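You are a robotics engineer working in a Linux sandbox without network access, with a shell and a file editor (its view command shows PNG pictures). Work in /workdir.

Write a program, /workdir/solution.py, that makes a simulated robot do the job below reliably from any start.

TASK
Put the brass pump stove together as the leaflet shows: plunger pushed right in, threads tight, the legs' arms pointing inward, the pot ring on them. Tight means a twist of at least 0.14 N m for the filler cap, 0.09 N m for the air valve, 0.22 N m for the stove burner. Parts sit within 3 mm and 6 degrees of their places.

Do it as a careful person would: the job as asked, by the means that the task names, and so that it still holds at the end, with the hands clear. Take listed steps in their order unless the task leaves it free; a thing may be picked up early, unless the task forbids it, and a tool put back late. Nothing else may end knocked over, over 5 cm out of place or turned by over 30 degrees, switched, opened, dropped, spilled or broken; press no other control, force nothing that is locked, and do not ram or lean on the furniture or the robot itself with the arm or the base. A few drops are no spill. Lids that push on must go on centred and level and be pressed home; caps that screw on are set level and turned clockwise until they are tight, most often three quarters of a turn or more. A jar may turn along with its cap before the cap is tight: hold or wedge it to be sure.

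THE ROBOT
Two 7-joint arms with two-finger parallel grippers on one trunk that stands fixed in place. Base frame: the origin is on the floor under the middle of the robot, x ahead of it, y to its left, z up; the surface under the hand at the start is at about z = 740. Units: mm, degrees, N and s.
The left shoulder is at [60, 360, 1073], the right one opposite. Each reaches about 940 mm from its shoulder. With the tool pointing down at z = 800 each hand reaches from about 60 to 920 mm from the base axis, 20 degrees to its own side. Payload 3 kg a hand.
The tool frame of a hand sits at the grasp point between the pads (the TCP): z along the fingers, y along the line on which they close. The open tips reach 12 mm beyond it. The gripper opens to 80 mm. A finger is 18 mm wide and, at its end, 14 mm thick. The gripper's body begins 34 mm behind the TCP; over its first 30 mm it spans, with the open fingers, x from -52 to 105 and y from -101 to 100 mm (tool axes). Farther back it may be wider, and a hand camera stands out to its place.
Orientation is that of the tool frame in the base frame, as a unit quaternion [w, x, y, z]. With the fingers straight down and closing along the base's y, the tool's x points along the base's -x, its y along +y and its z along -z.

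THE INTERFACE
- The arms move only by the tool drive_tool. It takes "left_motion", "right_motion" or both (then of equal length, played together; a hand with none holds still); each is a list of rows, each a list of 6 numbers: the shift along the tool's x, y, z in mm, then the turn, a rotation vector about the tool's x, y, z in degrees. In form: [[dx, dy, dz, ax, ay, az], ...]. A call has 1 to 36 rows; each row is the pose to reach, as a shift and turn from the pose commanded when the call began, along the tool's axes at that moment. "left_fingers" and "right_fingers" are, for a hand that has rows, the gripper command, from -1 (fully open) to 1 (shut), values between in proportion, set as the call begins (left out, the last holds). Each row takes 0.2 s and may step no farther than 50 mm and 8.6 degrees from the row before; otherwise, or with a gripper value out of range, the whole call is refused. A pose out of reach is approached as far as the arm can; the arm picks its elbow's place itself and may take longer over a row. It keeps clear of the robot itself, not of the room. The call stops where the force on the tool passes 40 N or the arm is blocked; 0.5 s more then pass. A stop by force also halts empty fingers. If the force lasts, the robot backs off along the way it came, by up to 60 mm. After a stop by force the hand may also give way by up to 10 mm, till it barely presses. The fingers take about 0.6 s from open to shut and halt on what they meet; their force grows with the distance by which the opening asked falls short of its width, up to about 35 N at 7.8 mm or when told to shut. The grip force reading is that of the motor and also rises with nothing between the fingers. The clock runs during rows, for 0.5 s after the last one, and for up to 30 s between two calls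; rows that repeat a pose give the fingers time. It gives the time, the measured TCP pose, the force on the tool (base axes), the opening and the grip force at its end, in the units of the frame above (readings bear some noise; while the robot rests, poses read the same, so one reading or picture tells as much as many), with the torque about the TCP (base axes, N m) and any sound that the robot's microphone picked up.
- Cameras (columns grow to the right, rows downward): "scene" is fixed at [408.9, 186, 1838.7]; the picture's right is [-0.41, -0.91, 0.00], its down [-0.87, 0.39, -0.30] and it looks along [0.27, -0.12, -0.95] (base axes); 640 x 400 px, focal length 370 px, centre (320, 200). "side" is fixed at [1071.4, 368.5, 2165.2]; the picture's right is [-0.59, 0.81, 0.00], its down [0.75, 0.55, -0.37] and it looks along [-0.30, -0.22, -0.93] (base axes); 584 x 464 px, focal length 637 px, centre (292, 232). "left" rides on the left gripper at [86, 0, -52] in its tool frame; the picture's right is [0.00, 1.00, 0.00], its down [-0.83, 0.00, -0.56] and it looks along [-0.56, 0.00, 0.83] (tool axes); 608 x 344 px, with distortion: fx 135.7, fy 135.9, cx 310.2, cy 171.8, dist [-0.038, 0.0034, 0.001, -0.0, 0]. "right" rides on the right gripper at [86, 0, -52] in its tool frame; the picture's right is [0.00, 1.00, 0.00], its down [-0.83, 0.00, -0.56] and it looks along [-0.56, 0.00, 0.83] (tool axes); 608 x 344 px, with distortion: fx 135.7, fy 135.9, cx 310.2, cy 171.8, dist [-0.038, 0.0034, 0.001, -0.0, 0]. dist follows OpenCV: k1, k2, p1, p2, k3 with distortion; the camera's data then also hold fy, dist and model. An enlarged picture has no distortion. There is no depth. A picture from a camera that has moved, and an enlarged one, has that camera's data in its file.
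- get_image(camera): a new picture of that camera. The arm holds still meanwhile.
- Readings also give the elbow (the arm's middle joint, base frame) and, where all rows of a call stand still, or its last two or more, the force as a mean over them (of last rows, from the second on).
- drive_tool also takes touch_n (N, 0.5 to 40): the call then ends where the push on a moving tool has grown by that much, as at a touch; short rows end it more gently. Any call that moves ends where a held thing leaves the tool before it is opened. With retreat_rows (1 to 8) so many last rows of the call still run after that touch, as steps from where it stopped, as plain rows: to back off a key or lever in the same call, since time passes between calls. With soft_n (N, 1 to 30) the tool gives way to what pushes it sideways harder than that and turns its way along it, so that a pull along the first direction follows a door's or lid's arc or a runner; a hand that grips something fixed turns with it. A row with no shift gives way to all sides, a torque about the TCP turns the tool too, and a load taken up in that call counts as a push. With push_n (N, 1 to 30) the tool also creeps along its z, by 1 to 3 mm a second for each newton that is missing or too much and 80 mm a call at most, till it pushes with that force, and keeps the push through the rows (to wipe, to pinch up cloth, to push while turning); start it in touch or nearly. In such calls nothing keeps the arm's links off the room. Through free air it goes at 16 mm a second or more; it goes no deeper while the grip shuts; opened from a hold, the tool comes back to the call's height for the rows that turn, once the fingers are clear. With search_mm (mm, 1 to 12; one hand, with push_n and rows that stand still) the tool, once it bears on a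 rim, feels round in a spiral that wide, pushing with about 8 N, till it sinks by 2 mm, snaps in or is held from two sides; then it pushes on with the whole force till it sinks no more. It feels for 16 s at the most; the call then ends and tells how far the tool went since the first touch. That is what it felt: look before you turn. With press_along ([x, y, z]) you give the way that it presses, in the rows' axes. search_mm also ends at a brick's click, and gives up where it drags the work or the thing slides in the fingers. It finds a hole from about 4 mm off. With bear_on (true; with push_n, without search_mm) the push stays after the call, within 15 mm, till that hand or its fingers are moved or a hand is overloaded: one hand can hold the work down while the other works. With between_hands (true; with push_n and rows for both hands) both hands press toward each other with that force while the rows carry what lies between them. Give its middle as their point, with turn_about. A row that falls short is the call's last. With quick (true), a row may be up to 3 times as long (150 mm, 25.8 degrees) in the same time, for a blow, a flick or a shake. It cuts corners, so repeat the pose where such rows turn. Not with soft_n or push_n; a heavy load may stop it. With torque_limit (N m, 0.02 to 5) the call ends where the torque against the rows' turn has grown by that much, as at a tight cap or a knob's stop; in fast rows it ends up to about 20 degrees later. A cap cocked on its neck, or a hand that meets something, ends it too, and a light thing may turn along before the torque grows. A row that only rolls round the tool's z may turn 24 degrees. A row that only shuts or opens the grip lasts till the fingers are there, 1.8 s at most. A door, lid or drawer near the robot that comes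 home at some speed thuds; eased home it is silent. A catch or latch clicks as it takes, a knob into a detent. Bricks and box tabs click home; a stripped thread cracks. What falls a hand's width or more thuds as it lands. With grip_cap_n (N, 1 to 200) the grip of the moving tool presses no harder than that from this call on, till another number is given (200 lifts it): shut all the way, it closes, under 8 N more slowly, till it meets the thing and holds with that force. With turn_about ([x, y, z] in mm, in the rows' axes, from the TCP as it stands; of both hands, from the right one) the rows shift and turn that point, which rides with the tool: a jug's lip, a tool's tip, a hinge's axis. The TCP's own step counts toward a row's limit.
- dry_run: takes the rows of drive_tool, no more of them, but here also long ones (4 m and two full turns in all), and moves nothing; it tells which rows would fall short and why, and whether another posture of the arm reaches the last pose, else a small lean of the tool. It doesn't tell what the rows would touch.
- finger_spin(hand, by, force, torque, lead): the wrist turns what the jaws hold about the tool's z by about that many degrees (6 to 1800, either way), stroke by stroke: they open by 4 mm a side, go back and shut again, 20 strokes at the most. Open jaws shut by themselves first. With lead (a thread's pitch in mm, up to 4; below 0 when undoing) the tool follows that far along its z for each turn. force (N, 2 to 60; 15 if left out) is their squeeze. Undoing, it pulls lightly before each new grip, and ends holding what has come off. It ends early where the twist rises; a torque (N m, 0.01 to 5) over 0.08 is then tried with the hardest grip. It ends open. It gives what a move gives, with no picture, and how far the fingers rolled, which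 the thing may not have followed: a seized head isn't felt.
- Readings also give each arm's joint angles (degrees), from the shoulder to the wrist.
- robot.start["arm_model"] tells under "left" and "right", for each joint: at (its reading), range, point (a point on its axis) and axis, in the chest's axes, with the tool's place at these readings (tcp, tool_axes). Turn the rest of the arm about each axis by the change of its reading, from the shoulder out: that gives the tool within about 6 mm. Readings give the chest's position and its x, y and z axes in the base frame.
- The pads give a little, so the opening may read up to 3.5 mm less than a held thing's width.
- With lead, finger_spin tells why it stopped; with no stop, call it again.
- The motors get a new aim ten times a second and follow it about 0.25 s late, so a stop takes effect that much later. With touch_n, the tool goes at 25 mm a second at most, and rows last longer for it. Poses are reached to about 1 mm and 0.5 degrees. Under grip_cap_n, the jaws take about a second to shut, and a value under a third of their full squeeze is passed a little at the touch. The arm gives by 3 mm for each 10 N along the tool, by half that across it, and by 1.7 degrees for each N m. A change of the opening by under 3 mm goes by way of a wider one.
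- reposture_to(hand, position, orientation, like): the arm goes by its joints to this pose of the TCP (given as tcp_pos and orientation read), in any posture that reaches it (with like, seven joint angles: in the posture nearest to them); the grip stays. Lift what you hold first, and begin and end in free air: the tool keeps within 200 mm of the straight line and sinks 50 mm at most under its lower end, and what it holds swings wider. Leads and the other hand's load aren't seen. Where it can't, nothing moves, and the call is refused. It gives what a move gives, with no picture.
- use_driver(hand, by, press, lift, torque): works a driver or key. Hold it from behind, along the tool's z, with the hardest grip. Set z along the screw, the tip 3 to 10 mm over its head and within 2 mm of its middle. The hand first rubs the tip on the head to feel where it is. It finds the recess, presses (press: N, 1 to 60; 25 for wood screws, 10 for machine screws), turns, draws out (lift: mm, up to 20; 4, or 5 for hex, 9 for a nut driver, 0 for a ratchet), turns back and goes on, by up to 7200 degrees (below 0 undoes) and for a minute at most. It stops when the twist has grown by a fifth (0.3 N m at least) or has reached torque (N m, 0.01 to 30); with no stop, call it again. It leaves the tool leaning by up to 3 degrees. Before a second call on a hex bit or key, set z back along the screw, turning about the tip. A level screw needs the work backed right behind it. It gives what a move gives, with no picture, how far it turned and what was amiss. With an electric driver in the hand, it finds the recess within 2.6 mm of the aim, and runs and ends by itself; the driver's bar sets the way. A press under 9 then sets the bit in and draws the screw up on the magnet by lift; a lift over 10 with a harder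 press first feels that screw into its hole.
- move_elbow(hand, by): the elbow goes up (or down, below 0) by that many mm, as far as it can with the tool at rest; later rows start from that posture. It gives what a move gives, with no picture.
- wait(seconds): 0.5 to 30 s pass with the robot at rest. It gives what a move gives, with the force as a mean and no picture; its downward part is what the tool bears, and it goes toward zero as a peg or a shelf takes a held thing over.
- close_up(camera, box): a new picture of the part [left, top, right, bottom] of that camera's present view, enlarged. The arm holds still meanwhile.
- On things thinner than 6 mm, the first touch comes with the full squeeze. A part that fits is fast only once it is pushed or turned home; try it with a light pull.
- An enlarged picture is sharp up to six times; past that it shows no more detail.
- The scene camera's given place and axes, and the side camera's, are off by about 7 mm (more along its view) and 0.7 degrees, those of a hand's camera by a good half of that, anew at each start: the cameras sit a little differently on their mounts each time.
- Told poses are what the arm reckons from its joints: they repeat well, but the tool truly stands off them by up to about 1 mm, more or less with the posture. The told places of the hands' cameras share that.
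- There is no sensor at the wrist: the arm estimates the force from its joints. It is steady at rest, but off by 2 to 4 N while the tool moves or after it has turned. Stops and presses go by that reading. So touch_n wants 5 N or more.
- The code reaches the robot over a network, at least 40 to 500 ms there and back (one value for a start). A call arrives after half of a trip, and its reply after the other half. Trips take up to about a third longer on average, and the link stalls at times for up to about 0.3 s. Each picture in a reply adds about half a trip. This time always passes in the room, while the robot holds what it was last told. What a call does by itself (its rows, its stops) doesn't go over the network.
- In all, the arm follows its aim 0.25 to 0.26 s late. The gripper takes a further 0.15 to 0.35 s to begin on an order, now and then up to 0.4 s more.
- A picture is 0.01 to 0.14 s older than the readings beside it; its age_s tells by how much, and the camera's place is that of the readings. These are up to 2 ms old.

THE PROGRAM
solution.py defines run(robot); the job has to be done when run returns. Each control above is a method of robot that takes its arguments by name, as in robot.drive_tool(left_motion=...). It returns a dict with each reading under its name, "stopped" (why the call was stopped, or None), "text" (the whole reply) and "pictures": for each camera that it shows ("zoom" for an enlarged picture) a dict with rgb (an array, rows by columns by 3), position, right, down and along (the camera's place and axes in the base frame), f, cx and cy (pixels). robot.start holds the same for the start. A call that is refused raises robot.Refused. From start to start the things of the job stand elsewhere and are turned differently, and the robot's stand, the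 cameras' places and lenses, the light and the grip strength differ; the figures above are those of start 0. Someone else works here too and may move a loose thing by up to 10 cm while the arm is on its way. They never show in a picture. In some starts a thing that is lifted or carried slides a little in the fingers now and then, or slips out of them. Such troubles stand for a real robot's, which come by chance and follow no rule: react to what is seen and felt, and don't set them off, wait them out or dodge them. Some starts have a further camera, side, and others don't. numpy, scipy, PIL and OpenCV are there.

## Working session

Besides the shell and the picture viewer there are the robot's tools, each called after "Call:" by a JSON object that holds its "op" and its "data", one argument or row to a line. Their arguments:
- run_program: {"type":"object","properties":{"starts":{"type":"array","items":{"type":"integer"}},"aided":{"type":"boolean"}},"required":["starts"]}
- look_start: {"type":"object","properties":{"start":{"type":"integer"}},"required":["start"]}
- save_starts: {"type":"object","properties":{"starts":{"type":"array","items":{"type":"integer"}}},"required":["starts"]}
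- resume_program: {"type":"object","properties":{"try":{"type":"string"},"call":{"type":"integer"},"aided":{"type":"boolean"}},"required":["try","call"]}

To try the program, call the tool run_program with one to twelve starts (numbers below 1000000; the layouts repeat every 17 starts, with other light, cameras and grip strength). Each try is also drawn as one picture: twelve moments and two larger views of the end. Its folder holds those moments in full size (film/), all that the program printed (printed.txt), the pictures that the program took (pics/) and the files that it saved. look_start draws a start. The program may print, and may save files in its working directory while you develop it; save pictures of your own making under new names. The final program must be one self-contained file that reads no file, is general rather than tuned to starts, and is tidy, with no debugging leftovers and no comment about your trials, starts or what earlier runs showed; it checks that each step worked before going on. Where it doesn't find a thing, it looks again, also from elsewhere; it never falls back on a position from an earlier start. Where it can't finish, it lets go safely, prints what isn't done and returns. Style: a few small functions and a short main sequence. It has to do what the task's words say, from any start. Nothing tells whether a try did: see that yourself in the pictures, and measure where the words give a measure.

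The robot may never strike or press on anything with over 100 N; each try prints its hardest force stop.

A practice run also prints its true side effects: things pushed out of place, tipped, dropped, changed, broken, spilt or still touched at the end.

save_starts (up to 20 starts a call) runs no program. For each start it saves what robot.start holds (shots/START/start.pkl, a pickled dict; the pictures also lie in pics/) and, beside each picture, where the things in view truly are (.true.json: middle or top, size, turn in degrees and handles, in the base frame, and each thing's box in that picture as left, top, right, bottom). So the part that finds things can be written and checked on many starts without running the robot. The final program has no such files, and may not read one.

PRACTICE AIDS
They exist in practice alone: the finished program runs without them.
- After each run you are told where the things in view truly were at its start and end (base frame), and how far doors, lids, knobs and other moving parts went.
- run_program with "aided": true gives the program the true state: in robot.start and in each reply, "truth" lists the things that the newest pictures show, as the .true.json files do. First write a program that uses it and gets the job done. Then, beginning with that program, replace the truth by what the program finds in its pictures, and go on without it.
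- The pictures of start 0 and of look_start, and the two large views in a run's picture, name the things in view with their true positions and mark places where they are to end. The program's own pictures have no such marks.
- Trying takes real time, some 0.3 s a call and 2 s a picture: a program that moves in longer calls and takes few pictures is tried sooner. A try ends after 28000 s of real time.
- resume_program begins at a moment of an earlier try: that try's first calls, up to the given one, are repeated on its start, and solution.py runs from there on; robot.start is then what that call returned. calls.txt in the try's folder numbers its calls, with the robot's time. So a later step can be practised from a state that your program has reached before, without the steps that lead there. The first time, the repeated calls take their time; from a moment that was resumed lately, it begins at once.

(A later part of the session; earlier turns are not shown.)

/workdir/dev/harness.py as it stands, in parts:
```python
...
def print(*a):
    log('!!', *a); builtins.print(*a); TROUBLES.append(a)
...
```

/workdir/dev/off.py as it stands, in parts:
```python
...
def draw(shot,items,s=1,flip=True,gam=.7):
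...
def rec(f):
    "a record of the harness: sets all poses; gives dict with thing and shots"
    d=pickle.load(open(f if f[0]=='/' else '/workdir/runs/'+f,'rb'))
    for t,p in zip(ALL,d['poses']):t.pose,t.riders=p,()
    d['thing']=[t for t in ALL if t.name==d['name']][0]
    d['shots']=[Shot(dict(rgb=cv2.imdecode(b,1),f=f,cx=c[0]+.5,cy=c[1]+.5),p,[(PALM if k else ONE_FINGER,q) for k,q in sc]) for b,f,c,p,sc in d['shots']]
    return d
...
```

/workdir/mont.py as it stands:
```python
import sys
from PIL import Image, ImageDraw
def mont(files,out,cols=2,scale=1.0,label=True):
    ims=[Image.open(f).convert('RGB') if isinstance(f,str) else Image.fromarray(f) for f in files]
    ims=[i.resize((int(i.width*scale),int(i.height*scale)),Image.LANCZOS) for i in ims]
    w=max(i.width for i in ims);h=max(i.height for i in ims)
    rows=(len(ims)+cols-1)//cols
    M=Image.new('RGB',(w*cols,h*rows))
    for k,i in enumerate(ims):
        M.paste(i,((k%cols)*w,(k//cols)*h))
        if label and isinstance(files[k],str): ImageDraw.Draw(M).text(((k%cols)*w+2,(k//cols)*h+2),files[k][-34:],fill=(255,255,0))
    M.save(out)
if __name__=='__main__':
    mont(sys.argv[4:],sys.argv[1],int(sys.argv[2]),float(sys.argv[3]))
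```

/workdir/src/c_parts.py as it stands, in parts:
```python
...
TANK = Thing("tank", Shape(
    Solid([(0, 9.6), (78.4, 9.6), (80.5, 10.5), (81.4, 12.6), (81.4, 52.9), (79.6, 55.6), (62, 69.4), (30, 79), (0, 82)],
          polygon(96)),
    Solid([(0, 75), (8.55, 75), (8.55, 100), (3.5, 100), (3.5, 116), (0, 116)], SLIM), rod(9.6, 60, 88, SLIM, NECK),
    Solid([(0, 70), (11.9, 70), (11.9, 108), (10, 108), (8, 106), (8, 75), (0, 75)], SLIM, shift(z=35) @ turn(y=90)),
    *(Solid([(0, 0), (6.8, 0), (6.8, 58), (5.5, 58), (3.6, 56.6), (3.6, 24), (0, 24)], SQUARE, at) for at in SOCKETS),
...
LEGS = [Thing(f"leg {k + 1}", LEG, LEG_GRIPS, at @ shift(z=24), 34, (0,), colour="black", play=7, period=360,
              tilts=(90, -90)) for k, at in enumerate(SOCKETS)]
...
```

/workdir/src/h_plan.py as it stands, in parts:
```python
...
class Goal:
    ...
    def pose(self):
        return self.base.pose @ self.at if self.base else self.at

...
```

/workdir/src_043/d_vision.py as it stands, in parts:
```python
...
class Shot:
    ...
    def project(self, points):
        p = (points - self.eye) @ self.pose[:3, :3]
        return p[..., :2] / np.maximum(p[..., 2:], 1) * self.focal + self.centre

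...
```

Call:
{"op": "run_program", "data": {
  "starts": [112,113,114,115,116,117,118,119,120,121,122,123]
}}

```text
start 112: the program ran to its end; ended at 1032 s after 552 calls; force stops 0; side effects: none; picture: runs/046_start112/film.png
truly, at the start (base frame, mm): brass stove tank middle [776.0, 22.0, 798.0], turned -112.0 degrees; pump plunger middle [651.0, -282.0, 773.0], turned -179.0 degrees; spirit dish middle [600.0, 386.0, 746.0], turned -132.0 degrees; flame ring middle [731.0, -275.0, 761.0], turned -89.0 degrees; flame spreader middle [592.0, -333.0, 748.0], turned -77.0 degrees; stove leg middle [824.0, -254.0, 838.0], turned 1.0 degrees; stove leg middle [825.0, -314.0, 838.0], turned 1.0 degrees; stove leg middle [827.0, -374.0, 838.0], turned 1.0 degrees; pot ring middle [820.0, 323.0, 768.0], turned -94.0 degrees; filler cap middle [627.0, 492.0, 751.0], turned 72.0 degrees; air valve middle [696.0, 198.0, 754.0], turned -142.0 degrees; stove burner middle [598.0, 83.0, 774.0], turned 133.0 degrees; grate board middle [775.0, 326.0, 752.0], turned -94.0 degrees; burner board middle [746.0, -275.0, 761.0], turned -89.0 degrees
truly, at the end (base frame, mm): brass stove tank middle [709.0, -16.0, 798.0], turned -101.0 degrees; pump plunger middle [693.0, -92.0, 775.0], turned 169.0 degrees; spirit dish middle [710.0, -10.0, 846.0], turned -160.0 degrees; flame ring middle [710.0, -10.0, 898.0], turned -51.0 degrees; flame spreader middle [710.0, -10.0, 911.0], turned -73.0 degrees; stove leg middle [758.0, -53.0, 850.0], turned -41.0 degrees; stove leg middle [724.0, 54.0, 850.0], turned 79.0 degrees; stove leg middle [648.0, -31.0, 850.0], turned -161.0 degrees; pot ring middle [711.0, -11.0, 935.0], turned -102.0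 degrees; filler cap middle [668.0, 27.0, 830.0], turned 46.0 degrees; air valve middle [668.0, 27.0, 847.0], turned 154.0 degrees; stove burner middle [710.0, -10.0, 877.0], turned 141.0 degrees; burner board middle [746.0, -275.0, 761.0], turned -89.0 degrees; grate board middle [775.0, 326.0, 752.0], turned -94.0 degrees
Trouble: the pot ring has slipped out of the fingers.
Trouble: the pot ring sits 2.5 mm and 0 degrees off its place.

start 113: the program ran to its end; ended at 1136 s after 505 calls; force stops 1, the hardest at 40 N; side effects: none; picture: runs/046_start113/film.png
truly, at the start (base frame, mm): brass stove tank middle [705.0, -2.0, 798.0], turned -3.0 degrees; pump plunger middle [651.0, -255.0, 773.0], turned -180.0 degrees; spirit dish middle [585.0, 286.0, 746.0], turned -112.0 degrees; flame ring middle [801.0, -150.0, 761.0], turned 100.0 degrees; flame spreader middle [928.0, -228.0, 748.0], turned -72.0 degrees; stove leg middle [824.0, -230.0, 838.0], turned 0.0 degrees; stove leg middle [824.0, -290.0, 838.0], turned 0.0 degrees; stove leg middle [824.0, -350.0, 838.0], turned 0.0 degrees; pot ring middle [864.0, 207.0, 756.0], turned -86.0 degrees; filler cap middle [591.0, 434.0, 751.0], turned -84.0 degrees; air valve middle [873.0, 65.0, 754.0], turned 14.0 degrees; stove burner middle [775.0, -402.0, 774.0], turned -162.0 degrees; grate board middle [777.0, 331.0, 752.0], turned -88.0 degrees; burner board middle [745.0, -250.0, 761.0], turned -90.0 degrees
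truly, at the end (base frame, mm): brass stove tank middle [652.0, 3.0, 798.0], turned -73.0 degrees; pump plunger middle [674.0, -72.0, 775.0], turned -165.0 degrees; spirit dish middle [651.0, 8.0, 846.0], turned -126.0 degrees; flame ring middle [651.0, 8.0, 898.0], turned 179.0 degrees; flame spreader middle [928.0, -228.0, 748.0], turned -72.0 degrees; stove leg middle [824.0, -230.0, 838.0], turned 0.0 degrees; stove leg middle [824.0, -290.0, 838.0], turned 0.0 degrees; stove leg middle [824.0, -350.0, 838.0], turned 0.0 degrees; pot ring middle [864.0, 207.0, 756.0], turned -86.0 degrees; filler cap middle [596.0, 21.0, 830.0], turned -112.0 degrees; air valve middle [596.0, 21.0, 847.0], turned -133.0 degrees; stove burner middle [651.0, 8.0, 877.0], turned 145.0 degrees; burner board middle [745.0, -250.0, 761.0], turned -90.0 degrees; stove leaflet middle [1130.0, 9.0, 873.0], turned -102.0 degrees; grate board middle [777.0, 331.0, 752.0], turned -88.0 degrees
Trouble: no hand can get at the flame spreader.
Trouble: no hand can get at the flame spreader.
Trouble: no hand can get at the flame spreader.
Trouble: no hand can get at the flame spreader.
Trouble: no hand can get at the flame spreader.
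Trouble: no hand can get at the flame spreader.
Trouble: no hand can get at the flame spreader.
Trouble: no hand can get at the flame spreader.

start 114: the program ran to its end; ended at 2047 s after 842 calls; force stops 0; side effects: ps leg0 on the floor; picture: runs/046_start114/film.png
truly, at the start (base frame, mm): brass stove tank middle [790.0, -69.0, 798.0], turned 179.0 degrees; pump plunger middle [651.0, -305.0, 773.0], turned -180.0 degrees; spirit dish middle [638.0, -40.0, 746.0], turned 133.0 degrees; flame ring middle [721.0, -214.0, 761.0], turned -161.0 degrees; flame spreader middle [713.0, -451.0, 748.0], turned 118.0 degrees; stove leg middle [824.0, -280.0, 838.0], turned 0.0 degrees; stove leg middle [824.0, -340.0, 838.0], turned 0.0 degrees; stove leg middle [824.0, -400.0, 838.0], turned 0.0 degrees; pot ring middle [830.0, 156.0, 758.0], turned 165.0 degrees; filler cap middle [692.0, 447.0, 751.0], turned -60.0 degrees; air valve middle [704.0, 212.0, 766.0], turned -22.0 degrees; stove burner middle [635.0, -88.0, 774.0], turned -108.0 degrees; burner board middle [745.0, -300.0, 761.0], turned -90.0 degrees; grate board middle [761.0, 281.0, 752.0], turned -89.0 degrees
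truly, at the end (base frame, mm): brass stove tank middle [708.0, -4.0, 798.0], turned -89.0 degrees; pump plunger middle [710.0, -82.0, 775.0], turned -179.0 degrees; spirit dish middle [708.0, 2.0, 846.0], turned 104.0 degrees; flame ring middle [708.0, 2.0, 898.0], turned -140.0 degrees; flame spreader middle [708.0, 1.0, 911.0], turned 75.0 degrees; stove leg middle [268.0, -485.0, 27.0], turned -180.0 degrees; stove leg middle [708.0, 67.0, 850.0], turned 91.0 degrees; stove leg middle [765.0, -30.0, 850.0], turned -29.0 degrees; pot ring middle [830.0, 156.0, 758.0], turned 165.0 degrees; filler cap middle [659.0, 28.0, 830.0], turned -149.0 degrees; air valve middle [659.0, 28.0, 847.0], turned -29.0 degrees; stove burner middle [708.0, 2.0, 877.0], turned 156.0 degrees; burner board middle [745.0, -300.0, 761.0], turned -90.0 degrees; grate board middle [761.0, 281.0, 752.0], turned -89.0 degrees
Trouble: the tank has slipped out of the fingers.
Trouble: the burner is not where it was thought to be.
Trouble: the leg 1 does not go into its place.
Trouble: the leg 1 does not go into its place.
Trouble: the leg 1 does not go into its place.
Trouble: no hand can get at the leg 1.
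Trouble: no hand can get at the leg 3.
Trouble: no hand can get at the leg 3.

start 115: the program ran to its end; ended at 931 s after 501 calls; force stops 0; side effects: none; picture: runs/046_start115/film.png
truly, at the start (base frame, mm): brass stove tank middle [806.0, 6.0, 798.0], turned -147.0 degrees; pump plunger middle [651.0, -306.0, 773.0], turned -180.0 degrees; spirit dish middle [702.0, 459.0, 746.0], turned 62.0 degrees; flame ring middle [730.0, -300.0, 761.0], turned -90.0 degrees; flame spreader middle [771.0, -453.0, 748.0], turned -163.0 degrees; stove leg middle [824.0, -280.0, 838.0], turned 0.0 degrees; stove leg middle [824.0, -340.0, 838.0], turned 0.0 degrees; stove leg middle [824.0, -400.0, 838.0], turned 0.0 degrees; pot ring middle [810.0, 280.0, 768.0], turned -90.0 degrees; filler cap middle [590.0, 301.0, 751.0], turned -175.0 degrees; air valve middle [574.0, 232.0, 754.0], turned -136.0 degrees; stove burner middle [689.0, -42.0, 760.0], turned 141.0 degrees; burner board middle [745.0, -300.0, 761.0], turned -90.0 degrees
truly, at the end (base frame, mm): brass stove tank middle [682.0, -45.0, 798.0], turned -117.0 degrees; pump plunger middle [646.0, -115.0, 775.0], turned 153.0 degrees; spirit dish middle [685.0, -40.0, 846.0], turned -11.0 degrees; flame ring middle [685.0, -41.0, 898.0], turned -57.0 degrees; flame spreader middle [684.0, -41.0, 911.0], turned 154.0 degrees; stove leg middle [720.0, -95.0, 850.0], turned -57.0 degrees; stove leg middle [715.0, 18.0, 850.0], turned 63.0 degrees; stove leg middle [619.0, -44.0, 850.0], turned -177.0 degrees; pot ring middle [686.0, -41.0, 935.0], turned -57.0 degrees; filler cap middle [654.0, 7.0, 830.0], turned 144.0 degrees; air valve middle [654.0, 7.0, 847.0],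 turned 152.0 degrees; stove burner middle [684.0, -40.0, 877.0], turned 151.0 degrees; burner board middle [745.0, -300.0, 761.0], turned -90.0 degrees; grate board middle [765.0, 280.0, 752.0], turned -90.0 degrees

start 116: the program ran to its end; ended at 1172 s after 546 calls; force stops 0; side effects: none; picture: runs/046_start116/film.png
truly, at the start (base frame, mm): brass stove tank middle [766.0, 48.0, 798.0], turned 138.0 degrees; pump plunger middle [653.0, -274.0, 773.0], turned -178.0 degrees; spirit dish middle [780.0, 456.0, 758.0], turned -92.0 degrees; flame ring middle [773.0, -152.0, 761.0], turned -73.0 degrees; flame spreader middle [563.0, -313.0, 748.0], turned -77.0 degrees; stove leg middle [826.0, -244.0, 838.0], turned 1.0 degrees; stove leg middle [827.0, -304.0, 838.0], turned 1.0 degrees; stove leg middle [829.0, -364.0, 838.0], turned 1.0 degrees; pot ring middle [815.0, 334.0, 768.0], turned -94.0 degrees; filler cap middle [621.0, 328.0, 757.0], turned 159.0 degrees; air valve middle [590.0, 441.0, 754.0], turned -77.0 degrees; stove burner middle [938.0, -219.0, 774.0], turned -134.0 degrees; grate board middle [771.0, 337.0, 752.0], turned -94.0 degrees; burner board middle [747.0, -266.0, 761.0], turned -89.0 degrees
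truly, at the end (base frame, mm): brass stove tank middle [711.0, 7.0, 798.0], turned -91.0 degrees; pump plunger middle [709.0, -70.0, 775.0], turned 179.0 degrees; spirit dish middle [711.0, 13.0, 846.0], turned -93.0 degrees; flame ring middle [711.0, 13.0, 898.0], turned -10.0 degrees; flame spreader middle [711.0, 13.0, 911.0], turned 61.0 degrees; stove leg middle [767.0, -21.0, 850.0], turned -31.0 degrees; stove leg middle [713.0, 79.0, 850.0], turned 89.0 degrees; stove leg middle [653.0, -19.0, 850.0], turned -151.0 degrees; pot ring middle [711.0, 12.0, 935.0], turned -32.0 degrees; filler cap middle [663.0, 42.0, 830.0], turned -148.0 degrees; air valve middle [663.0, 42.0, 847.0], turned -31.0 degrees; stove burner middle [711.0, 13.0, 877.0], turned -67.0 degrees; burner board middle [747.0, -268.0, 761.0], turned -89.0 degrees; grate board middle [771.0, 337.0, 752.0], turned -94.0 degrees

start 117: the program ran to its end; ended at 1262 s after 584 calls; force stops 0; side effects: none; picture: runs/046_start117/film.png
truly, at the start (base frame, mm): brass stove tank middle [816.0, 99.0, 798.0], turned -180.0 degrees; pump plunger middle [651.0, -205.0, 773.0], turned -180.0 degrees; spirit dish middle [601.0, 275.0, 746.0], turned 73.0 degrees; flame ring middle [730.0, -200.0, 761.0], turned -90.0 degrees; flame spreader middle [868.0, -60.0, 748.0], turned 152.0 degrees; stove leg middle [824.0, -180.0, 838.0], turned 0.0 degrees; stove leg middle [824.0, -240.0, 838.0], turned 0.0 degrees; stove leg middle [824.0, -300.0, 838.0], turned 0.0 degrees; pot ring middle [827.0, 407.0, 768.0], turned -88.0 degrees; filler cap middle [643.0, 176.0, 751.0], turned 41.0 degrees; air valve middle [604.0, 527.0, 754.0], turned 24.0 degrees; stove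 burner middle [582.0, -37.0, 774.0], turned 2.0 degrees; burner board middle [745.0, -200.0, 761.0], turned -90.0 degrees
truly, at the end (base frame, mm): brass stove tank middle [676.0, 28.0, 798.0], turned -89.0 degrees; pump plunger middle [677.0, -50.0, 775.0], turned -179.0 degrees; spirit dish middle [676.0, 34.0, 846.0], turned 44.0 degrees; flame ring middle [676.0, 34.0, 898.0], turned -59.0 degrees; flame spreader middle [676.0, 34.0, 911.0], turned 78.0 degrees; stove leg middle [734.0, 2.0, 850.0], turned -29.0 degrees; stove leg middle [675.0, 100.0, 850.0], turned 91.0 degrees; stove leg middle [619.0, 1.0, 850.0], turned -149.0 degrees; pot ring middle [678.0, 35.0, 935.0], turned -30.0 degrees; filler cap middle [627.0, 61.0, 830.0], turned 85.0 degrees; air valve middle [627.0, 61.0, 847.0], turned 1.0 degrees; stove burner middle [676.0, 34.0, 877.0], turned -26.0 degrees; grate board middle [782.0, 405.0, 752.0], turned -88.0 degrees; burner board middle [745.0, -202.0, 761.0], turned -91.0 degrees
Trouble: the burner has slipped out of the fingers.

start 118: the program ran to its end; ended at 1225 s after 600 calls; force stops 0; side effects: none; picture: runs/046_start118/film.png
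truly, at the start (base frame, mm): brass stove tank middle [800.0, -11.0, 798.0], turned 20.0 degrees; pump plunger middle [664.0, -311.0, 773.0], turned 174.0 degrees; spirit dish middle [620.0, 193.0, 758.0], turned 38.0 degrees; flame ring middle [744.0, -313.0, 761.0], turned -96.0 degrees; flame spreader middle [817.0, -483.0, 748.0], turned -92.0 degrees; stove leg middle [839.0, -302.0, 838.0], turned -6.0 degrees; stove leg middle [833.0, -362.0, 838.0], turned -6.0 degrees; stove leg middle [827.0, -422.0, 838.0], turned -6.0 degrees; pot ring middle [802.0, 262.0, 768.0], turned -97.0 degrees; filler cap middle [691.0, 440.0, 751.0], turned 48.0 degrees; air valve middle [573.0, 88.0, 754.0], turned 65.0 degrees; stove burner middle [667.0, -415.0, 786.0], turned 79.0 degrees; burner board middle [758.0, -315.0, 761.0], turned -96.0 degrees; grate board middle [757.0, 268.0, 752.0], turned -97.0 degrees
truly, at the end (base frame, mm): brass stove tank middle [706.0, 4.0, 798.0], turned -92.0 degrees; pump plunger middle [703.0, -74.0, 775.0], turned 178.0 degrees; spirit dish middle [706.0, 10.0, 846.0], turned 20.0 degrees; flame ring middle [706.0, 10.0, 898.0], turned -67.0 degrees; flame spreader middle [706.0, 9.0, 911.0], turned -123.0 degrees; stove leg middle [762.0, -24.0, 850.0], turned -32.0 degrees; stove leg middle [708.0, 75.0, 850.0], turned 88.0 degrees; stove leg middle [649.0, -20.0, 850.0], turned -152.0 degrees; pot ring middle [707.0, 10.0, 935.0], turned -32.0 degrees; filler cap middle [658.0, 39.0, 830.0], turned -154.0 degrees; air valve middle [658.0, 39.0, 847.0], turned 119.0 degrees; stove burner middle [706.0, 10.0, 877.0], turned -11.0 degrees; burner board middle [758.0, -315.0, 761.0], turned -96.0 degrees; grate board middle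 [757.0, 268.0, 752.0], turned -97.0 degrees
Trouble: the leg 3 sits 25.2 mm and 1 degrees off its place.

start 119: the program ran to its end; ended at 1264 s after 630 calls; force stops 0; side effects: none; picture: runs/046_start119/film.png
truly, at the start (base frame, mm): brass stove tank middle [867.0, 7.0, 798.0], turned -66.0 degrees; pump plunger middle [651.0, -306.0, 773.0], turned -180.0 degrees; spirit dish middle [664.0, -95.0, 746.0], turned -141.0 degrees; flame ring middle [730.0, -300.0, 761.0], turned -90.0 degrees; flame spreader middle [740.0, -218.0, 760.0], turned 99.0 degrees; stove leg middle [824.0, -280.0, 838.0], turned 0.0 degrees; stove leg middle [824.0, -340.0, 838.0], turned 0.0 degrees; stove leg middle [824.0, -400.0, 838.0], turned 0.0 degrees; pot ring middle [810.0, 305.0, 768.0], turned -101.0 degrees; filler cap middle [689.0, 467.0, 756.0], turned -123.0 degrees; air valve middle [710.0, 51.0, 754.0], turned 109.0 degrees; stove burner middle [598.0, 10.0, 774.0], turned 166.0 degrees; burner board middle [745.0, -300.0, 761.0], turned -90.0 degrees; grate board middle [766.0, 313.0, 752.0], turned -101.0 degrees
truly, at the end (base frame, mm): brass stove tank middle [655.0, -36.0, 798.0], turned -87.0 degrees; pump plunger middle [659.0, -114.0, 775.0], turned -177.0 degrees; spirit dish middle [656.0, -31.0, 846.0], turned -93.0 degrees; flame ring middle [655.0, -30.0, 898.0], turned -56.0 degrees; flame spreader middle [655.0, -30.0, 911.0], turned 133.0 degrees; stove leg middle [714.0, -60.0, 850.0], turned -27.0 degrees; stove leg middle [651.0, 34.0, 850.0], turned 93.0 degrees; stove leg middle [600.0, -67.0, 850.0], turned -147.0 degrees; pot ring middle [655.0, -31.0, 935.0], turned -88.0 degrees; filler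 cap middle [605.0, -5.0, 830.0], turned 161.0 degrees; air valve middle [605.0, -5.0, 847.0], turned -177.0 degrees; stove burner middle [655.0, -31.0, 877.0], turned 162.0 degrees; burner board middle [745.0, -300.0, 761.0], turned -90.0 degrees; grate board middle [766.0, 313.0, 752.0], turned -101.0 degrees
Trouble: the burner is not where it was thought to be.

start 120: the program ran to its end; ended at 1148 s after 519 calls; force stops 0; side effects: none; picture: runs/046_start120/film.png
truly, at the start (base frame, mm): brass stove tank middle [776.0, 99.0, 798.0], turned -108.0 degrees; pump plunger middle [661.0, -214.0, 773.0], turned -173.0 degrees; spirit dish middle [645.0, 367.0, 758.0], turned 142.0 degrees; flame ring middle [742.0, -172.0, 761.0], turned 92.0 degrees; flame spreader middle [827.0, -113.0, 760.0], turned -28.0 degrees; stove leg middle [831.0, -168.0, 838.0], turned 7.0 degrees; stove leg middle [838.0, -228.0, 838.0], turned 7.0 degrees; stove leg middle [845.0, -288.0, 838.0], turned 7.0 degrees; pot ring middle [777.0, 392.0, 768.0], turned -99.0 degrees; filler cap middle [572.0, 357.0, 751.0], turned 50.0 degrees; air valve middle [754.0, 504.0, 766.0], turned -10.0 degrees; stove burner middle [644.0, -312.0, 786.0], turned 111.0 degrees; grate board middle [732.0, 399.0, 752.0], turned -99.0 degrees
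truly, at the end (base frame, mm): brass stove tank middle [658.0, 60.0, 798.0], turned -89.0 degrees; pump plunger middle [659.0, -18.0, 775.0], turned -179.0 degrees; spirit dish middle [658.0, 66.0, 846.0], turned 68.0 degrees; flame ring middle [658.0, 66.0, 898.0], turned 107.0 degrees; flame spreader middle [659.0, 66.0, 911.0], turned 108.0 degrees; stove leg middle [715.0, 34.0, 850.0], turned -29.0 degrees; stove leg middle [658.0, 130.0, 850.0], turned 91.0 degrees; stove leg middle [602.0, 32.0, 850.0], turned -149.0 degrees; pot ring middle [658.0, 66.0, 935.0], turned 151.0 degrees; filler cap middle [609.0, 93.0, 830.0], turned 22.0 degrees; air valve middle [609.0, 93.0, 847.0], turned -29.0 degrees; stove burner middle [658.0, 65.0, 877.0], turned 113.0 degrees; grate board middle [732.0, 399.0, 752.0], turned -99.0 degrees; burner board middle [754.0, -198.0, 761.0], turned -83.0 degrees

start 121: the program ran to its end; ended at 1518 s after 645 calls; force stops 1, the hardest at 40 N; side effects: none; picture: runs/046_start121/film.png
truly, at the start (base frame, mm): brass stove tank middle [776.0, 10.0, 798.0], turned 86.0 degrees; pump plunger middle [663.0, -333.0, 773.0], turned -170.0 degrees; spirit dish middle [603.0, 270.0, 746.0], turned 17.0 degrees; flame ring middle [741.0, -314.0, 761.0], turned -80.0 degrees; flame spreader middle [900.0, -246.0, 748.0], turned 51.0 degrees; stove leg middle [830.0, -279.0, 838.0], turned 10.0 degrees; stove leg middle [840.0, -338.0, 838.0], turned 10.0 degrees; stove leg middle [850.0, -397.0, 838.0], turned 10.0 degrees; pot ring middle [810.0, 280.0, 768.0], turned -90.0 degrees; filler cap middle [676.0, 445.0, 751.0], turned -17.0 degrees; air valve middle [921.0, 236.0, 754.0], turned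 -84.0 degrees; stove burner middle [627.0, 12.0, 774.0], turned 105.0 degrees; burner board middle [755.0, -312.0, 761.0], turned -80.0 degrees; grate board middle [765.0, 280.0, 752.0], turned -90.0 degrees
truly, at the end (base frame, mm): brass stove tank middle [715.0, -22.0, 798.0], turned -84.0 degrees; pump plunger middle [723.0, -100.0, 775.0], turned -174.0 degrees; spirit dish middle [715.0, -17.0, 846.0], turned -8.0 degrees; flame ring middle [714.0, -16.0, 898.0], turned -60.0 degrees; flame spreader middle [715.0, -17.0, 911.0], turned 148.0 degrees; stove leg middle [774.0, -43.0, 850.0], turned -24.0 degrees; stove leg middle [709.0, 48.0, 850.0], turned 96.0 degrees; stove leg middle [662.0, -55.0, 850.0], turned -144.0 degrees; pot ring middle [715.0, -17.0, 935.0], turned -144.0 degrees; filler cap middle [664.0, 6.0, 830.0], turned -70.0 degrees; air valve middle [664.0, 6.0, 847.0], turned 126.0 degrees; stove burner middle [715.0, -17.0, 877.0], turned 73.0 degrees; burner board middle [756.0, -314.0, 761.0], turned -81.0 degrees; grate board middle [765.0, 280.0, 752.0], turned -90.0 degrees
Trouble: the filler cap is not where it was thought to be.

start 122: the program ran to its end; ended at 1173 s after 545 calls; force stops 0; side effects: none; picture: runs/046_start122/film.png
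truly, at the start (base frame, mm): brass stove tank middle [811.0, 85.0, 798.0], turned 16.0 degrees; pump plunger middle [651.0, -206.0, 773.0], turned -180.0 degrees; spirit dish middle [589.0, 448.0, 746.0], turned 162.0 degrees; flame ring middle [739.0, -217.0, 761.0], turned -1.0 degrees; flame spreader middle [687.0, -360.0, 748.0], turned 146.0 degrees; stove leg middle [824.0, -180.0, 838.0], turned 0.0 degrees; stove leg middle [824.0, -240.0, 838.0], turned 0.0 degrees; stove leg middle [824.0, -300.0, 838.0], turned 0.0 degrees; pot ring middle [823.0, 357.0, 768.0], turned -87.0 degrees; filler cap middle [889.0, 226.0, 757.0], turned -2.0 degrees; air valve middle [568.0, 380.0, 754.0], turned 116.0 degrees; stove burner middle [794.0, -373.0, 774.0], turned 145.0 degrees; burner board middle [745.0, -200.0, 761.0], turned -90.0 degrees
truly, at the end (base frame, mm): brass stove tank middle [666.0, 79.0, 798.0], turned -84.0 degrees; pump plunger middle [674.0, 2.0, 775.0], turned -174.0 degrees; spirit dish middle [665.0, 85.0, 846.0], turned 123.0 degrees; flame ring middle [666.0, 85.0, 898.0], turned 40.0 degrees; flame spreader middle [665.0, 85.0, 911.0], turned 122.0 degrees; stove leg middle [726.0, 58.0, 850.0], turned -24.0 degrees; stove leg middle [658.0, 149.0, 850.0], turned 96.0 degrees; stove leg middle [612.0, 46.0, 850.0], turned -144.0 degrees; pot ring middle [666.0, 83.0, 935.0], turned -24.0 degrees; filler cap middle [614.0, 107.0, 830.0], turned -71.0 degrees; air valve middle [614.0, 107.0, 847.0], turned 156.0 degrees; stove burner middle [665.0, 85.0, 877.0], turned 112.0 degrees; grate board middle [778.0, 354.0, 752.0], turned -87.0 degrees; burner board middle [745.0, -200.0, 761.0], turned -90.0 degrees
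Trouble: the flame ring has slipped out of the fingers.

start 123: the program ran to its end; ended at 1094 s after 571 calls; force stops 0; side effects: none; picture: runs/046_start123/film.png
truly, at the start (base frame, mm): brass stove tank middle [701.0, 39.0, 798.0], turned 138.0 degrees; pump plunger middle [651.0, -256.0, 773.0], turned -180.0 degrees; spirit dish middle [645.0, 437.0, 758.0], turned 170.0 degrees; flame ring middle [730.0, -250.0, 761.0], turned -90.0 degrees; flame spreader middle [600.0, -160.0, 755.0], turned -70.0 degrees; stove leg middle [824.0, -230.0, 838.0], turned 0.0 degrees; stove leg middle [824.0, -290.0, 838.0], turned 0.0 degrees; stove leg middle [824.0, -350.0, 838.0], turned 0.0 degrees; pot ring middle [799.0, 352.0, 768.0], turned -92.0 degrees; filler cap middle [803.0, 233.0, 763.0], turned 133.0 degrees; air valve middle [921.0, 293.0, 754.0], turned 151.0 degrees; stove burner middle [877.0, -149.0, 786.0], turned -157.0 degrees; grate board middle [754.0, 354.0, 752.0], turned -92.0 degrees; burner board middle [745.0, -250.0, 761.0], turned -90.0 degrees
truly, at the end (base frame, mm): brass stove tank middle [695.0, 34.0, 798.0], turned -91.0 degrees; pump plunger middle [694.0, -44.0, 775.0], turned 177.0 degrees; spirit dish middle [696.0, 40.0, 846.0], turned 125.0 degrees; flame ring middle [696.0, 40.0, 898.0], turned -59.0 degrees; flame spreader middle [696.0, 39.0, 911.0], turned -13.0 degrees; stove leg middle [752.0, 7.0, 850.0], turned -31.0 degrees; stove leg middle [696.0, 105.0, 850.0], turned 89.0 degrees; stove leg middle [639.0, 7.0, 850.0], turned -151.0 degrees; pot ring middle [697.0, 40.0, 935.0], turned -150.0 degrees; filler cap middle [647.0, 68.0, 830.0], turned 163.0 degrees; air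 valve middle [647.0, 68.0, 847.0], turned -30.0 degrees; stove burner middle [695.0, 40.0, 877.0], turned 172.0 degrees; grate board middle [754.0, 354.0, 752.0], turned -92.0 degrees; burner board middle [745.0, -250.0, 761.0], turned -90.0 degrees
Trouble: the flame ring has slipped out of the fingers.
Trouble: the pot ring has slipped out of the fingers.
```

```bash
cd /workdir/dev; tail -qn1 ../runs/046_*/log.txt | tr '\n' ';'; echo; python lg.py 046_start114 | cut -c1-300 | tail -42; grep -B6 -A2 "passed its limit" ../runs/046_start113/log.txt ../runs/046_start121/log.txt | cut -c22-170; python lg.py 046_start118 | grep -A4 "LEG 3" | cut -c1-300
```

```text
#552 1032s END cpu230 real1707;#506 1135s END cpu360 real1818;#843 2046s END cpu1734 real4603;#501 931s END cpu172 real1456;#546 1172s END cpu199 real1822;#584 1261s END cpu219 real1987;#600 1225s END cpu217 real2047;#630 1263s END cpu300 real2328;#519 1147s END cpu155 real1563;#645 1517s END cpu235 real2241;#545 1173s END cpu201 real1895;#571 1093s END cpu327 real2256;
== 046_start114
#88 186s PLACE_TANK TANK; take burner L^0; low-0.3; take dish L^0; low0.0; take tank L^12
  #129 stop stopped in row 14 (left hand): the held thing left the tool; the commanded; take tank L^0; take tank R^0; take tank L^0
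#177 433s CAP; take cap L^0; low4.1; seat[3.7 0.3 0.4]; T11; T17; T0; T-2; T27; T6; T15; T22; seat[-0.3 0.2 0.2]
#269 570s VALVE; take valve L^0; low3.2; seat[3.3 0.4 0.5]; T54
  #336 check_seat valve sh 0.28/0.71 d [0.1 0.1 0] [-0.1 -0.3 18.9]; seat[0 0.2 0.3]
#336 672s PLUNGER; take plunger R^0; low74.0
  #350 search ['the right tool went since the first touch: [4.9, 5.7, 0.3]']
  #353 sight tank sh 0.52/0.53 d [1.2 3.3 0] [0 0 1.1]; low-1.5; seat[0.1 1.1 0.7]
#364 748s DISH; take dish L^0; low0.1; seat[-0.4 0.3 0.1]
#381 783s BURNER; take burner L^0; sight burner sh 0.03/0.05 d [0 0 0] [0 0 0]
  #384 !! Trouble: the burner is not where it was thought to be.
  #395 inspect burner False sh 0.11/0.10/0.10 [799.7 460.5 773.9] tilt180 yaw-144 d0; take burner L^12; take burner R^85; low5.7; seat[5.6 0.9 0.1]; T29; T49; T29; seat[-0.2 0.3 0.4]
#501 1012s RING; take ring R^0; low0.3; seat[-0.2 0.7 0.1]
#518 1046s SPREADER; take spreader R^0; low-0.8; seat[-1.6 0.2 0.7]
#534 1079s LEG 1; take leg 1 R^8; low32.8
  #547 search ['the right tool went since the first touch: [0.4, -0.7, -1.2]']; low32.1
  #555 search ['the right tool went since the first touch: [-0.7, 0.8, -1.2]']; low31.3
  #563 search ['the right tool went since the first touch: [-0.7, -0.7, -1.2]']
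  #564 !! Trouble: the leg 1 does not go into its place.; low30.8
  #578 search ['the right tool went since the first touch: [-0.8, 0.1, -1.2]']; low30.0
  #586 search ['the right tool went since the first touch: [-0.7, 0.2, -1.3]']; low29.6
  #594 search ['the right tool went since the first touch: [-1.1, 0.5, -1.3]']
  #595 !! Trouble: the leg 1 does not go into its place.; low29.5
  #608 search ['the right tool went since the first touch: [-1.6, 0.3, -1.2]']; low29.1
  #616 search ['the right tool went since the first touch: [0.1, -0.3, -1.2]']
  #619 sight_load leg 1 sh 0.55/0.68 d [4.5 -2.4 5.1] [-2.1 -4.1 0]; low32.8
  #624 search ['the right tool went since the first touch: [-0.6, 0.4, -1.4]']
  #625 !! Trouble: the leg 1 does not go into its place.; put_away leg 1; SOUND heard: thud, thud
  #640 inspect leg 1 False sh 0.24/0.21/0.19 [689. -483.9 825.7] tilt4 yaw-0 d0; nudge leg 1 [614. -583.1 841.8]; nudged False
  #686 !! Trouble: no hand can get at the leg 1.; take leg 1 R^8; low-0.2; seat[-0.6 0.6 0.4]
#714 1649s LEG 2; take leg 2 R^8; low-0.0; seat[-0.1 2.8 1.9]
#730 1687s LEG 3; nudge leg 3 [679. -615. 753.1]; nudged False
  #730 !! Trouble: no hand can get at the leg 3.
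  #742 inspect leg 3 False sh 0.53/0.53/0.48 [679. -615. 753.1] tilt93 yaw-98 d0
  #803 inspect leg 3 False sh 0.72/0.65/0.64 [784.5 -611.2 753.6] tilt90 yaw90 d0
  #807 inspect leg 3 False sh 0.42/0.38/0.38 [678.3 -606.5 760.8] tilt98 yaw-85 d0
  #811 inspect leg 3 False sh 0.47/0.46/0.42 [678.9 -590.5 784.3] tilt115 yaw-72 d0; nudge leg 3 [834.3 -613.9 759.3]; nudged False
  #842 !! Trouble: no hand can get at the leg 3.
#843 2046s END CPU1734 REAL4603
log.txt-#309 588s    sight tank sh 0.57/0.56 d [-0.1  0.8  0. ] [-0. -0. -0.] 
log.txt-#310 588s    check_seat pump plunger sh 0.58/0.58 d [ 0.6 -0.2  0. ] [0.7 0.3 0.4] 
log.txt-#310 588s    seat [0.2 0.9 0.5]
log.txt-#310 588s STEP fit_part spirit dish cpu120 real988
log.txt-#310 588s  take spirit dish left [  0.   -0.  -14.7] at [-0.   0.  12.6] open64 cost1.7
log.txt-#314 600s    sight spirit dish sh 0.67/0.67 d [ 0.2 -0.4  0. ] [-0.   0.  -0.1] 
log.txt:#315 604s    stop stopped in row 12 (left hand): the force on the tool passed its limit at 40
log.txt-#316 605s    width 46.8
log.txt-#319 612s    sight_load spirit dish sh 0.67/0.67 d [-0.6 -0.9  0.5] [-0.1 -0.2 -0. ] 

log.txt-#449 1040s    t4
log.txt-#451 1044s    sight tank sh 0.42/0.42 d [-0.2  0.2  0. ] [0. 0. 0.] 
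log.txt-#455 1054s    t9
log.txt-#457 1058s    sight tank sh 0.40/0.40 d [ 0.3 -0.2  0. ] [-0.  0. -0.] 
log.txt-#461 1068s    t5
log.txt-#463 1072s    sight tank sh 0.39/0.39 d [-0.  -0.2  0. ] [0. 0. 0.] 
log.txt:#465 1075s    stop stopped in row 1 (right hand): the force on the tool passed its limit at 40
log.txt-#467 1082s    t0
log.txt-#469 1086s    sight tank sh 0.41/0.41 d [-0.7  1.2  0. ] [ 0.  -0.  -0.3] 
#519 1046s LEG 3; take leg 3 R^8; low33.7
  #533 search ['the right tool went since the first touch: [-0.4, -0.6, -0.5]']; low32.7
  #541 stop stopped in row 3 (right hand): it sank and bears again, or is held from two
  #541 search ['the right tool went since the first touch: [-1.8, -3.4, -58.1]']; seat[-24.9 4.2 1.3]
  #546 !! Trouble: the leg 3 sits 25.2 mm and 1 degrees off its place.; take leg 3 R^4; low0.9; seat[1.6 1.5 1.]
```

```bash
cd /workdir/dev; export OMP_NUM_THREADS=1; python lg.py 046_start114 534 560 -a | cut -c1-170; python lg.py 046_start118 519 546 -a | cut -c1-170; python - <<'EOF'
from off import *
ims=[]
for f in ('046_start114/s0542','046_start114/s0543','046_start114/s0550','046_start118/s0527','046_start118/s0528','046_start118/s0536'):
    try:d=rec(f+'.pkl')
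    except Exception as e:print(f,'none');continue
    s=d['shots'][0];th=LEGS[0] if '114' in f else LEGS[2]
    im=draw(s,[(th.shape,th.pose),(TANK.shape,TANK.pose)],s=5,flip=False)
    c=(s.project(th.pose[:3,3])*5).astype(int);im=np.pad(im,((300,300),(300,300),(0,0)))
    ims.append(im[c[1]+100:c[1]+500,c[0]+110:c[0]+490])
mont(ims,'/workdir/v/a.png',3,1)
EOF
```

```text
== 046_start114
  #534 check_seat spreader sh 0.88/0.88 d [-0.3 0.4 -0.8] [0.4 -0.8 0.1]
  #534 seat [-1.6 0.2 0.7]
#534 1079s LEG 1
  #534 take leg 1 right [0 -8.1 0] at [-0.4 0 161.6] open23 cost0.7
  #537 sight leg 1 sh 0.63/0.57 d [-1.1 0.3 0] [0 0 -0.1]
  #539 width 6.8
  #542 sight_load leg 1 sh 0.60/0.57 d [-0.1 -0.2 -1.] [0.4 0.9 0.1]
  #543 sight tank sh 0.58/0.58 d [0.4 -1.4 0] [0 0 -0.1]
  #545 touch11
  #546 touch7
  #546 lower short 32.8 [-3.3 -6.5 -28.8] F [0.4, 1.3, 0.6]
  #547 search ['the right tool went since the first touch: [0.4, -0.7, -1.2]']
  #550 sight_load leg 1 sh 0.59/0.62 d [0.1 0.1 0.4] [0.2 0.2 0]
  #551 sight tank sh 0.57/0.57 d [-0.3 0.1 0] [0 0 0]
  #553 touch11
  #554 touch8
  #554 lower short 32.1 [-3.4 -6.9 -28.7] F [0.7, 0.3, 0.1]
  #555 search ['the right tool went since the first touch: [-0.7, 0.8, -1.2]']
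  #558 sight_load leg 1 sh 0.57/0.63 d [0 -0.1 0.6] [-0.1 0.1 0.1]
  #559 sight tank sh 0.60/0.60 d [0.3 0.1 0] [0 0 0]
== 046_start118
  #519 check_seat leg 2 sh 0.65/0.64 d [-1.1 0.1 -0.4] [0.1 1.2 0]
  #519 seat [-0.3 2.4 1.]
#519 1046s LEG 3
  #519 take leg 3 right [-0.5 -7.9 -6.] at [-0.4 0 161.6] open23 cost0.7
  #522 sight leg 3 sh 0.54/0.46 d [-0.6 0.8 0] [0 0 0.3]
  #524 width 6.8
  #528 sight_load leg 3 sh 0.52/0.53 d [0.2 -0.5 -0.1] [0.3 -0.1 -0.1]
  #529 sight tank sh 0.65/0.65 d [-0.6 -1. 0] [0 0 -0.1]
  #531 touch9
  #532 touch6
  #532 lower short 33.7 [-3.4 5.8 -151.6] F [-0.6, 0.6, 0.2]
  #533 search ['the right tool went since the first touch: [-0.4, -0.6, -0.5]']
  #536 sight_load leg 3 sh 0.41/0.48 d [-0.1 0 -0.5] [-0.1 0.2 0]
  #537 sight tank sh 0.63/0.63 d [0 0.2 0] [0 0 0]
  #539 touch10
  #540 touch6
  #540 lower short 32.7 [-3. 5. -151.7] F [0.0, 0.1, -0.1]
  #541 stop stopped in row 3 (right hand): it sank and bears again, or is held from two
  #541 search ['the right tool went since the first touch: [-1.8, -3.4, -58.1]']
  #545 sight tank sh 0.67/0.67 d [0.1 -0.2 0] [0 0 -0.1]
  #546 check_seat leg 3 sh 0.55/0.49 d [-0.4 0.8 0.4] [1.1 -0.2 0]
  #546 seat [-24.9 4.2 1.3]
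  #546 !! Trouble: the leg 3 sits 25.2 mm and 1 degrees off its place.
046_start118/s0527 none
```

View /workdir/v/a.png

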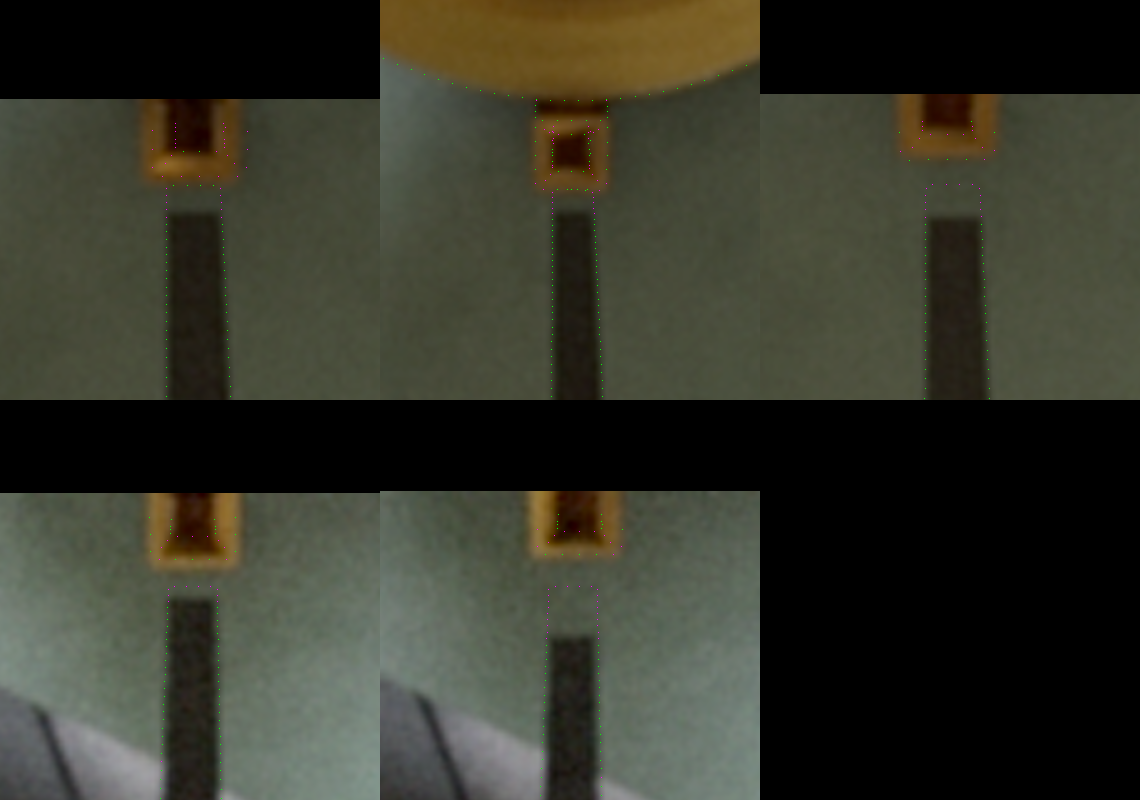

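```bash
cd /workdir/dev; export OMP_NUM_THREADS=1; sed -n 1,75p ../src/d_vision.py; grep -E "^31[3-6] " ../runs/046_start113/trace.txt | cut -c1-40; python lg.py 046_start121 400 560 -a | grep -v "sight tank" | cut -c1-120 | tr '\n' ';' | sed 's/  #[0-9]* t/t/g' | cut -c1-1500
```

```text
# ---------------------------------------------------------------- pictures


def sample(image, pixels):
    """Bilinear values of an image at an array of (column, row) pairs with two leading axes."""
    return cv2.remap(image, pixels.astype(np.float32), None, cv2.INTER_LINEAR)


def joined(tiles, size):
    """Overlapping pictures from one camera pose as a single picture of even brightness."""
    whole = dict(tiles[0], cx=size[0] / 2)
    total, weight = np.zeros((*size[::-1], 3), np.float32), np.full((*size[::-1], 1), 1e-6, np.float32)
    for tile in tiles:
        ratio = whole["f"] / tile["f"]
        warp = np.c_[ratio * np.eye(2), [whole[key] - 0.5 - ratio * (tile[key] - 0.5) for key in ("cx", "cy")]]
        inward = ndimage.distance_transform_cdt(ndimage.binary_erosion(np.ones(tile["rgb"].shape[:2]), iterations=2))
        layers = cv2.warpAffine(np.dstack([tile["rgb"], inward]).astype(np.float32), warp, size, flags=cv2.INTER_CUBIC)
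        rgb, inward = layers[..., :3], layers[..., 3:].clip(0)
        shared = ((inward > 1) & (weight > 1))[..., 0]
        gain = (total / weight)[shared].mean(0) / rgb[shared].mean(0) if shared.any() else 1
        total, weight = total + gain * rgb * inward, weight + inward
    return dict(whole, rgb=(total / weight).clip(0, 255).round().astype(np.uint8))


class Shot:
    """A picture with its camera's pose, its edges and the (shape, pose) screens in front of it."""

    def __init__(self, picture, pose, screens=()):
        self.rgb, self.pose, self.screens = picture["rgb"], pose, list(screens)
        self.focal, self.centre = picture["f"], np.array([picture["cx"], picture["cy"]]) - 0.5
        self.size = np.array(self.rgb.shape[1::-1])
        r, g, b = cv2.split(np.log(self.rgb.astype(np.float32) + 30))
        channels = cv2.merge([cv2.GaussianBlur(c, (0, 0), blur) for c, blur in
                              (((r + 2 * g + b) / 4, 0.9), (2 * (r - g), 1.3), ((r + g) / 2 - b, 1.3))])
        gx, gy = cv2.Scharr(channels, -1, 1, 0) / 32, cv2.Scharr(channels, -1, 0, 1) / 32
        slope = cv2.merge([(gx * gx - gy * gy).sum(2), 2 * (gx * gy).sum(2)])
        noise = max(np.median(np.linalg.norm(slope, axis=2)), 0.003 ** 2)
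        self.slope = slope / np.float32(9 * noise)
        self.fields = {}

    @property
    def eye(self):
        return self.pose[:3, 3]

    def project(self, points):
        p = (points - self.eye) @ self.pose[:3, :3]
        return p[..., :2] / np.maximum(p[..., 2:], 1) * self.focal + self.centre

    def scale(self, point):
        """Pixels to a millimetre at the point."""
        return self.focal / max((point - self.eye) @ self.pose[:3, 2], 60)

    def frames(self, pixels, margin=4):
        return ((pixels > margin) & (pixels < self.size - margin)).all(-1)

    @cached_property
    def crests(self):
        """Thin edges, as vectors at twice their normal's angle."""
        power, twice = cv2.cartToPolar(*cv2.split(self.slope))
        normal = cv2.merge([np.cos(twice / 2), np.sin(twice / 2)])
        here = grid(*map(np.arange, power.shape))[..., ::-1].astype(np.float32)
        crest = (power >= sample(power, here + normal)) & (power >= sample(power, here - normal))
        return self.slope * (crest / (power + 1))[..., None]

    def crests_near(self, pixels, blur):
        """The thin edges at the pixels, when spread over about `blur` pixels."""
        blur = 1.4 ** max(round(np.log(blur) / np.log(1.4)), 1)
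        if blur not in self.fields:
            small = cv2.resize(self.crests, None, fx=1 / blur, fy=1 / blur, interpolation=cv2.INTER_AREA)
            field = cv2.GaussianBlur(small, (0, 0), 0.9) * np.float32(2.5 * blur)
            self.fields[blur] = field / np.maximum(np.linalg.norm(field, axis=2, keepdims=True), 1)
        return sample(self.fields[blur], (pixels + 0.5) / blur - 0.5)

    def tints(self, points):
        """How green, how yellow and how light the picture is at an array of points with two leading axes."""
313 drive_tool [585 287 797] [  7  26   
315 drive_tool [585 285 753] [  7  32   
316 drive_tool [585 285 753] [  7  32   
== 046_start121;  #403 check_seat plunger sh 0.52/0.52 d [0 0 0] [-0.5 0.3 -0.3];  #403 seat [0.5 1.1 0.8];#403 930s DISH;take dish left [0 0 0.1] at [0 0 12.6] open64 cost1.4;  #407 sight dish sh 0.67/0.67 d [0.1 -0.1 0] [0 0 0.3];  #409 width 45.9;  #412 sight_load dish sh 0.68/0.68 d [-0.1 -0.3 0.1] [-0.1 -0.1 0];  #415 lower short 0.1 [0 0.1 -23.7] F [-0.2, 0.3, 5.9];  #420 check_seat dish sh 0.60/0.60 d [0.1 0.2 -0.3] [0 -0.1 0.1];  #420 seat [-0.1 0.4 0.3];#420 971s BURNER;take burner right [0 0 -14.9] at [0 0 59.] open56 cost0.0;  #424 sight burner sh 0.53/0.53 d [1.2 0.4 0] [0 0 -0.6];  #426 width 38.9;  #430 sight_load burner sh 0.61/0.61 d [0.3 -0.2 1.3] [0.9 0.5 0];  #433 lower short 6.5 [-0.8 -0.5 21.3] F [1.4, -0.2, 5.0];  #438 check_seat burner sh 0.68/0.68 d [-0.5 0.7 0.1] [0.3 -0.7 0.3];  #438 seat [6.5 0.9 0.6];t4;t9;t5;  #465 stop stopped in row 1 (right hand): the force on the tool passed its limit at 40;t0;t-9;t0;  #484 T1;  #489 T10;  #494 T37;  #499 T53;  #504 T69;  #509 check_seat burner sh 0.69/0.69 d [-0.5 0.2 2.1] [0 -0.3 -0.4];  #509 seat [2.1 0.4 0.3];#509 1155s RING;take ring right [0 0 -0.1] at [0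 0 16.6] open71 cost0.1;  #512 sight ring sh 0.43/0.43 d [1.1 0.4 0] [0 0 0.2];  #514 width 53.7;  #517 sight_load ring sh 0.70/0.70 d [0.2 -0.4 1.2] [0 -0.3 0];touch17;  #521 lower short 1.3 [-0.1 0.1 21.] F [2.3, -0.9, 5.9];  #526 check_seat ring sh 0.75/0.75 d [-0.5 0.7 0.2] [-0.1 -0.3 0.6];  #526 seat [1.5 0.7 0.6];#526 1195s SPREADER;take burner boa
```

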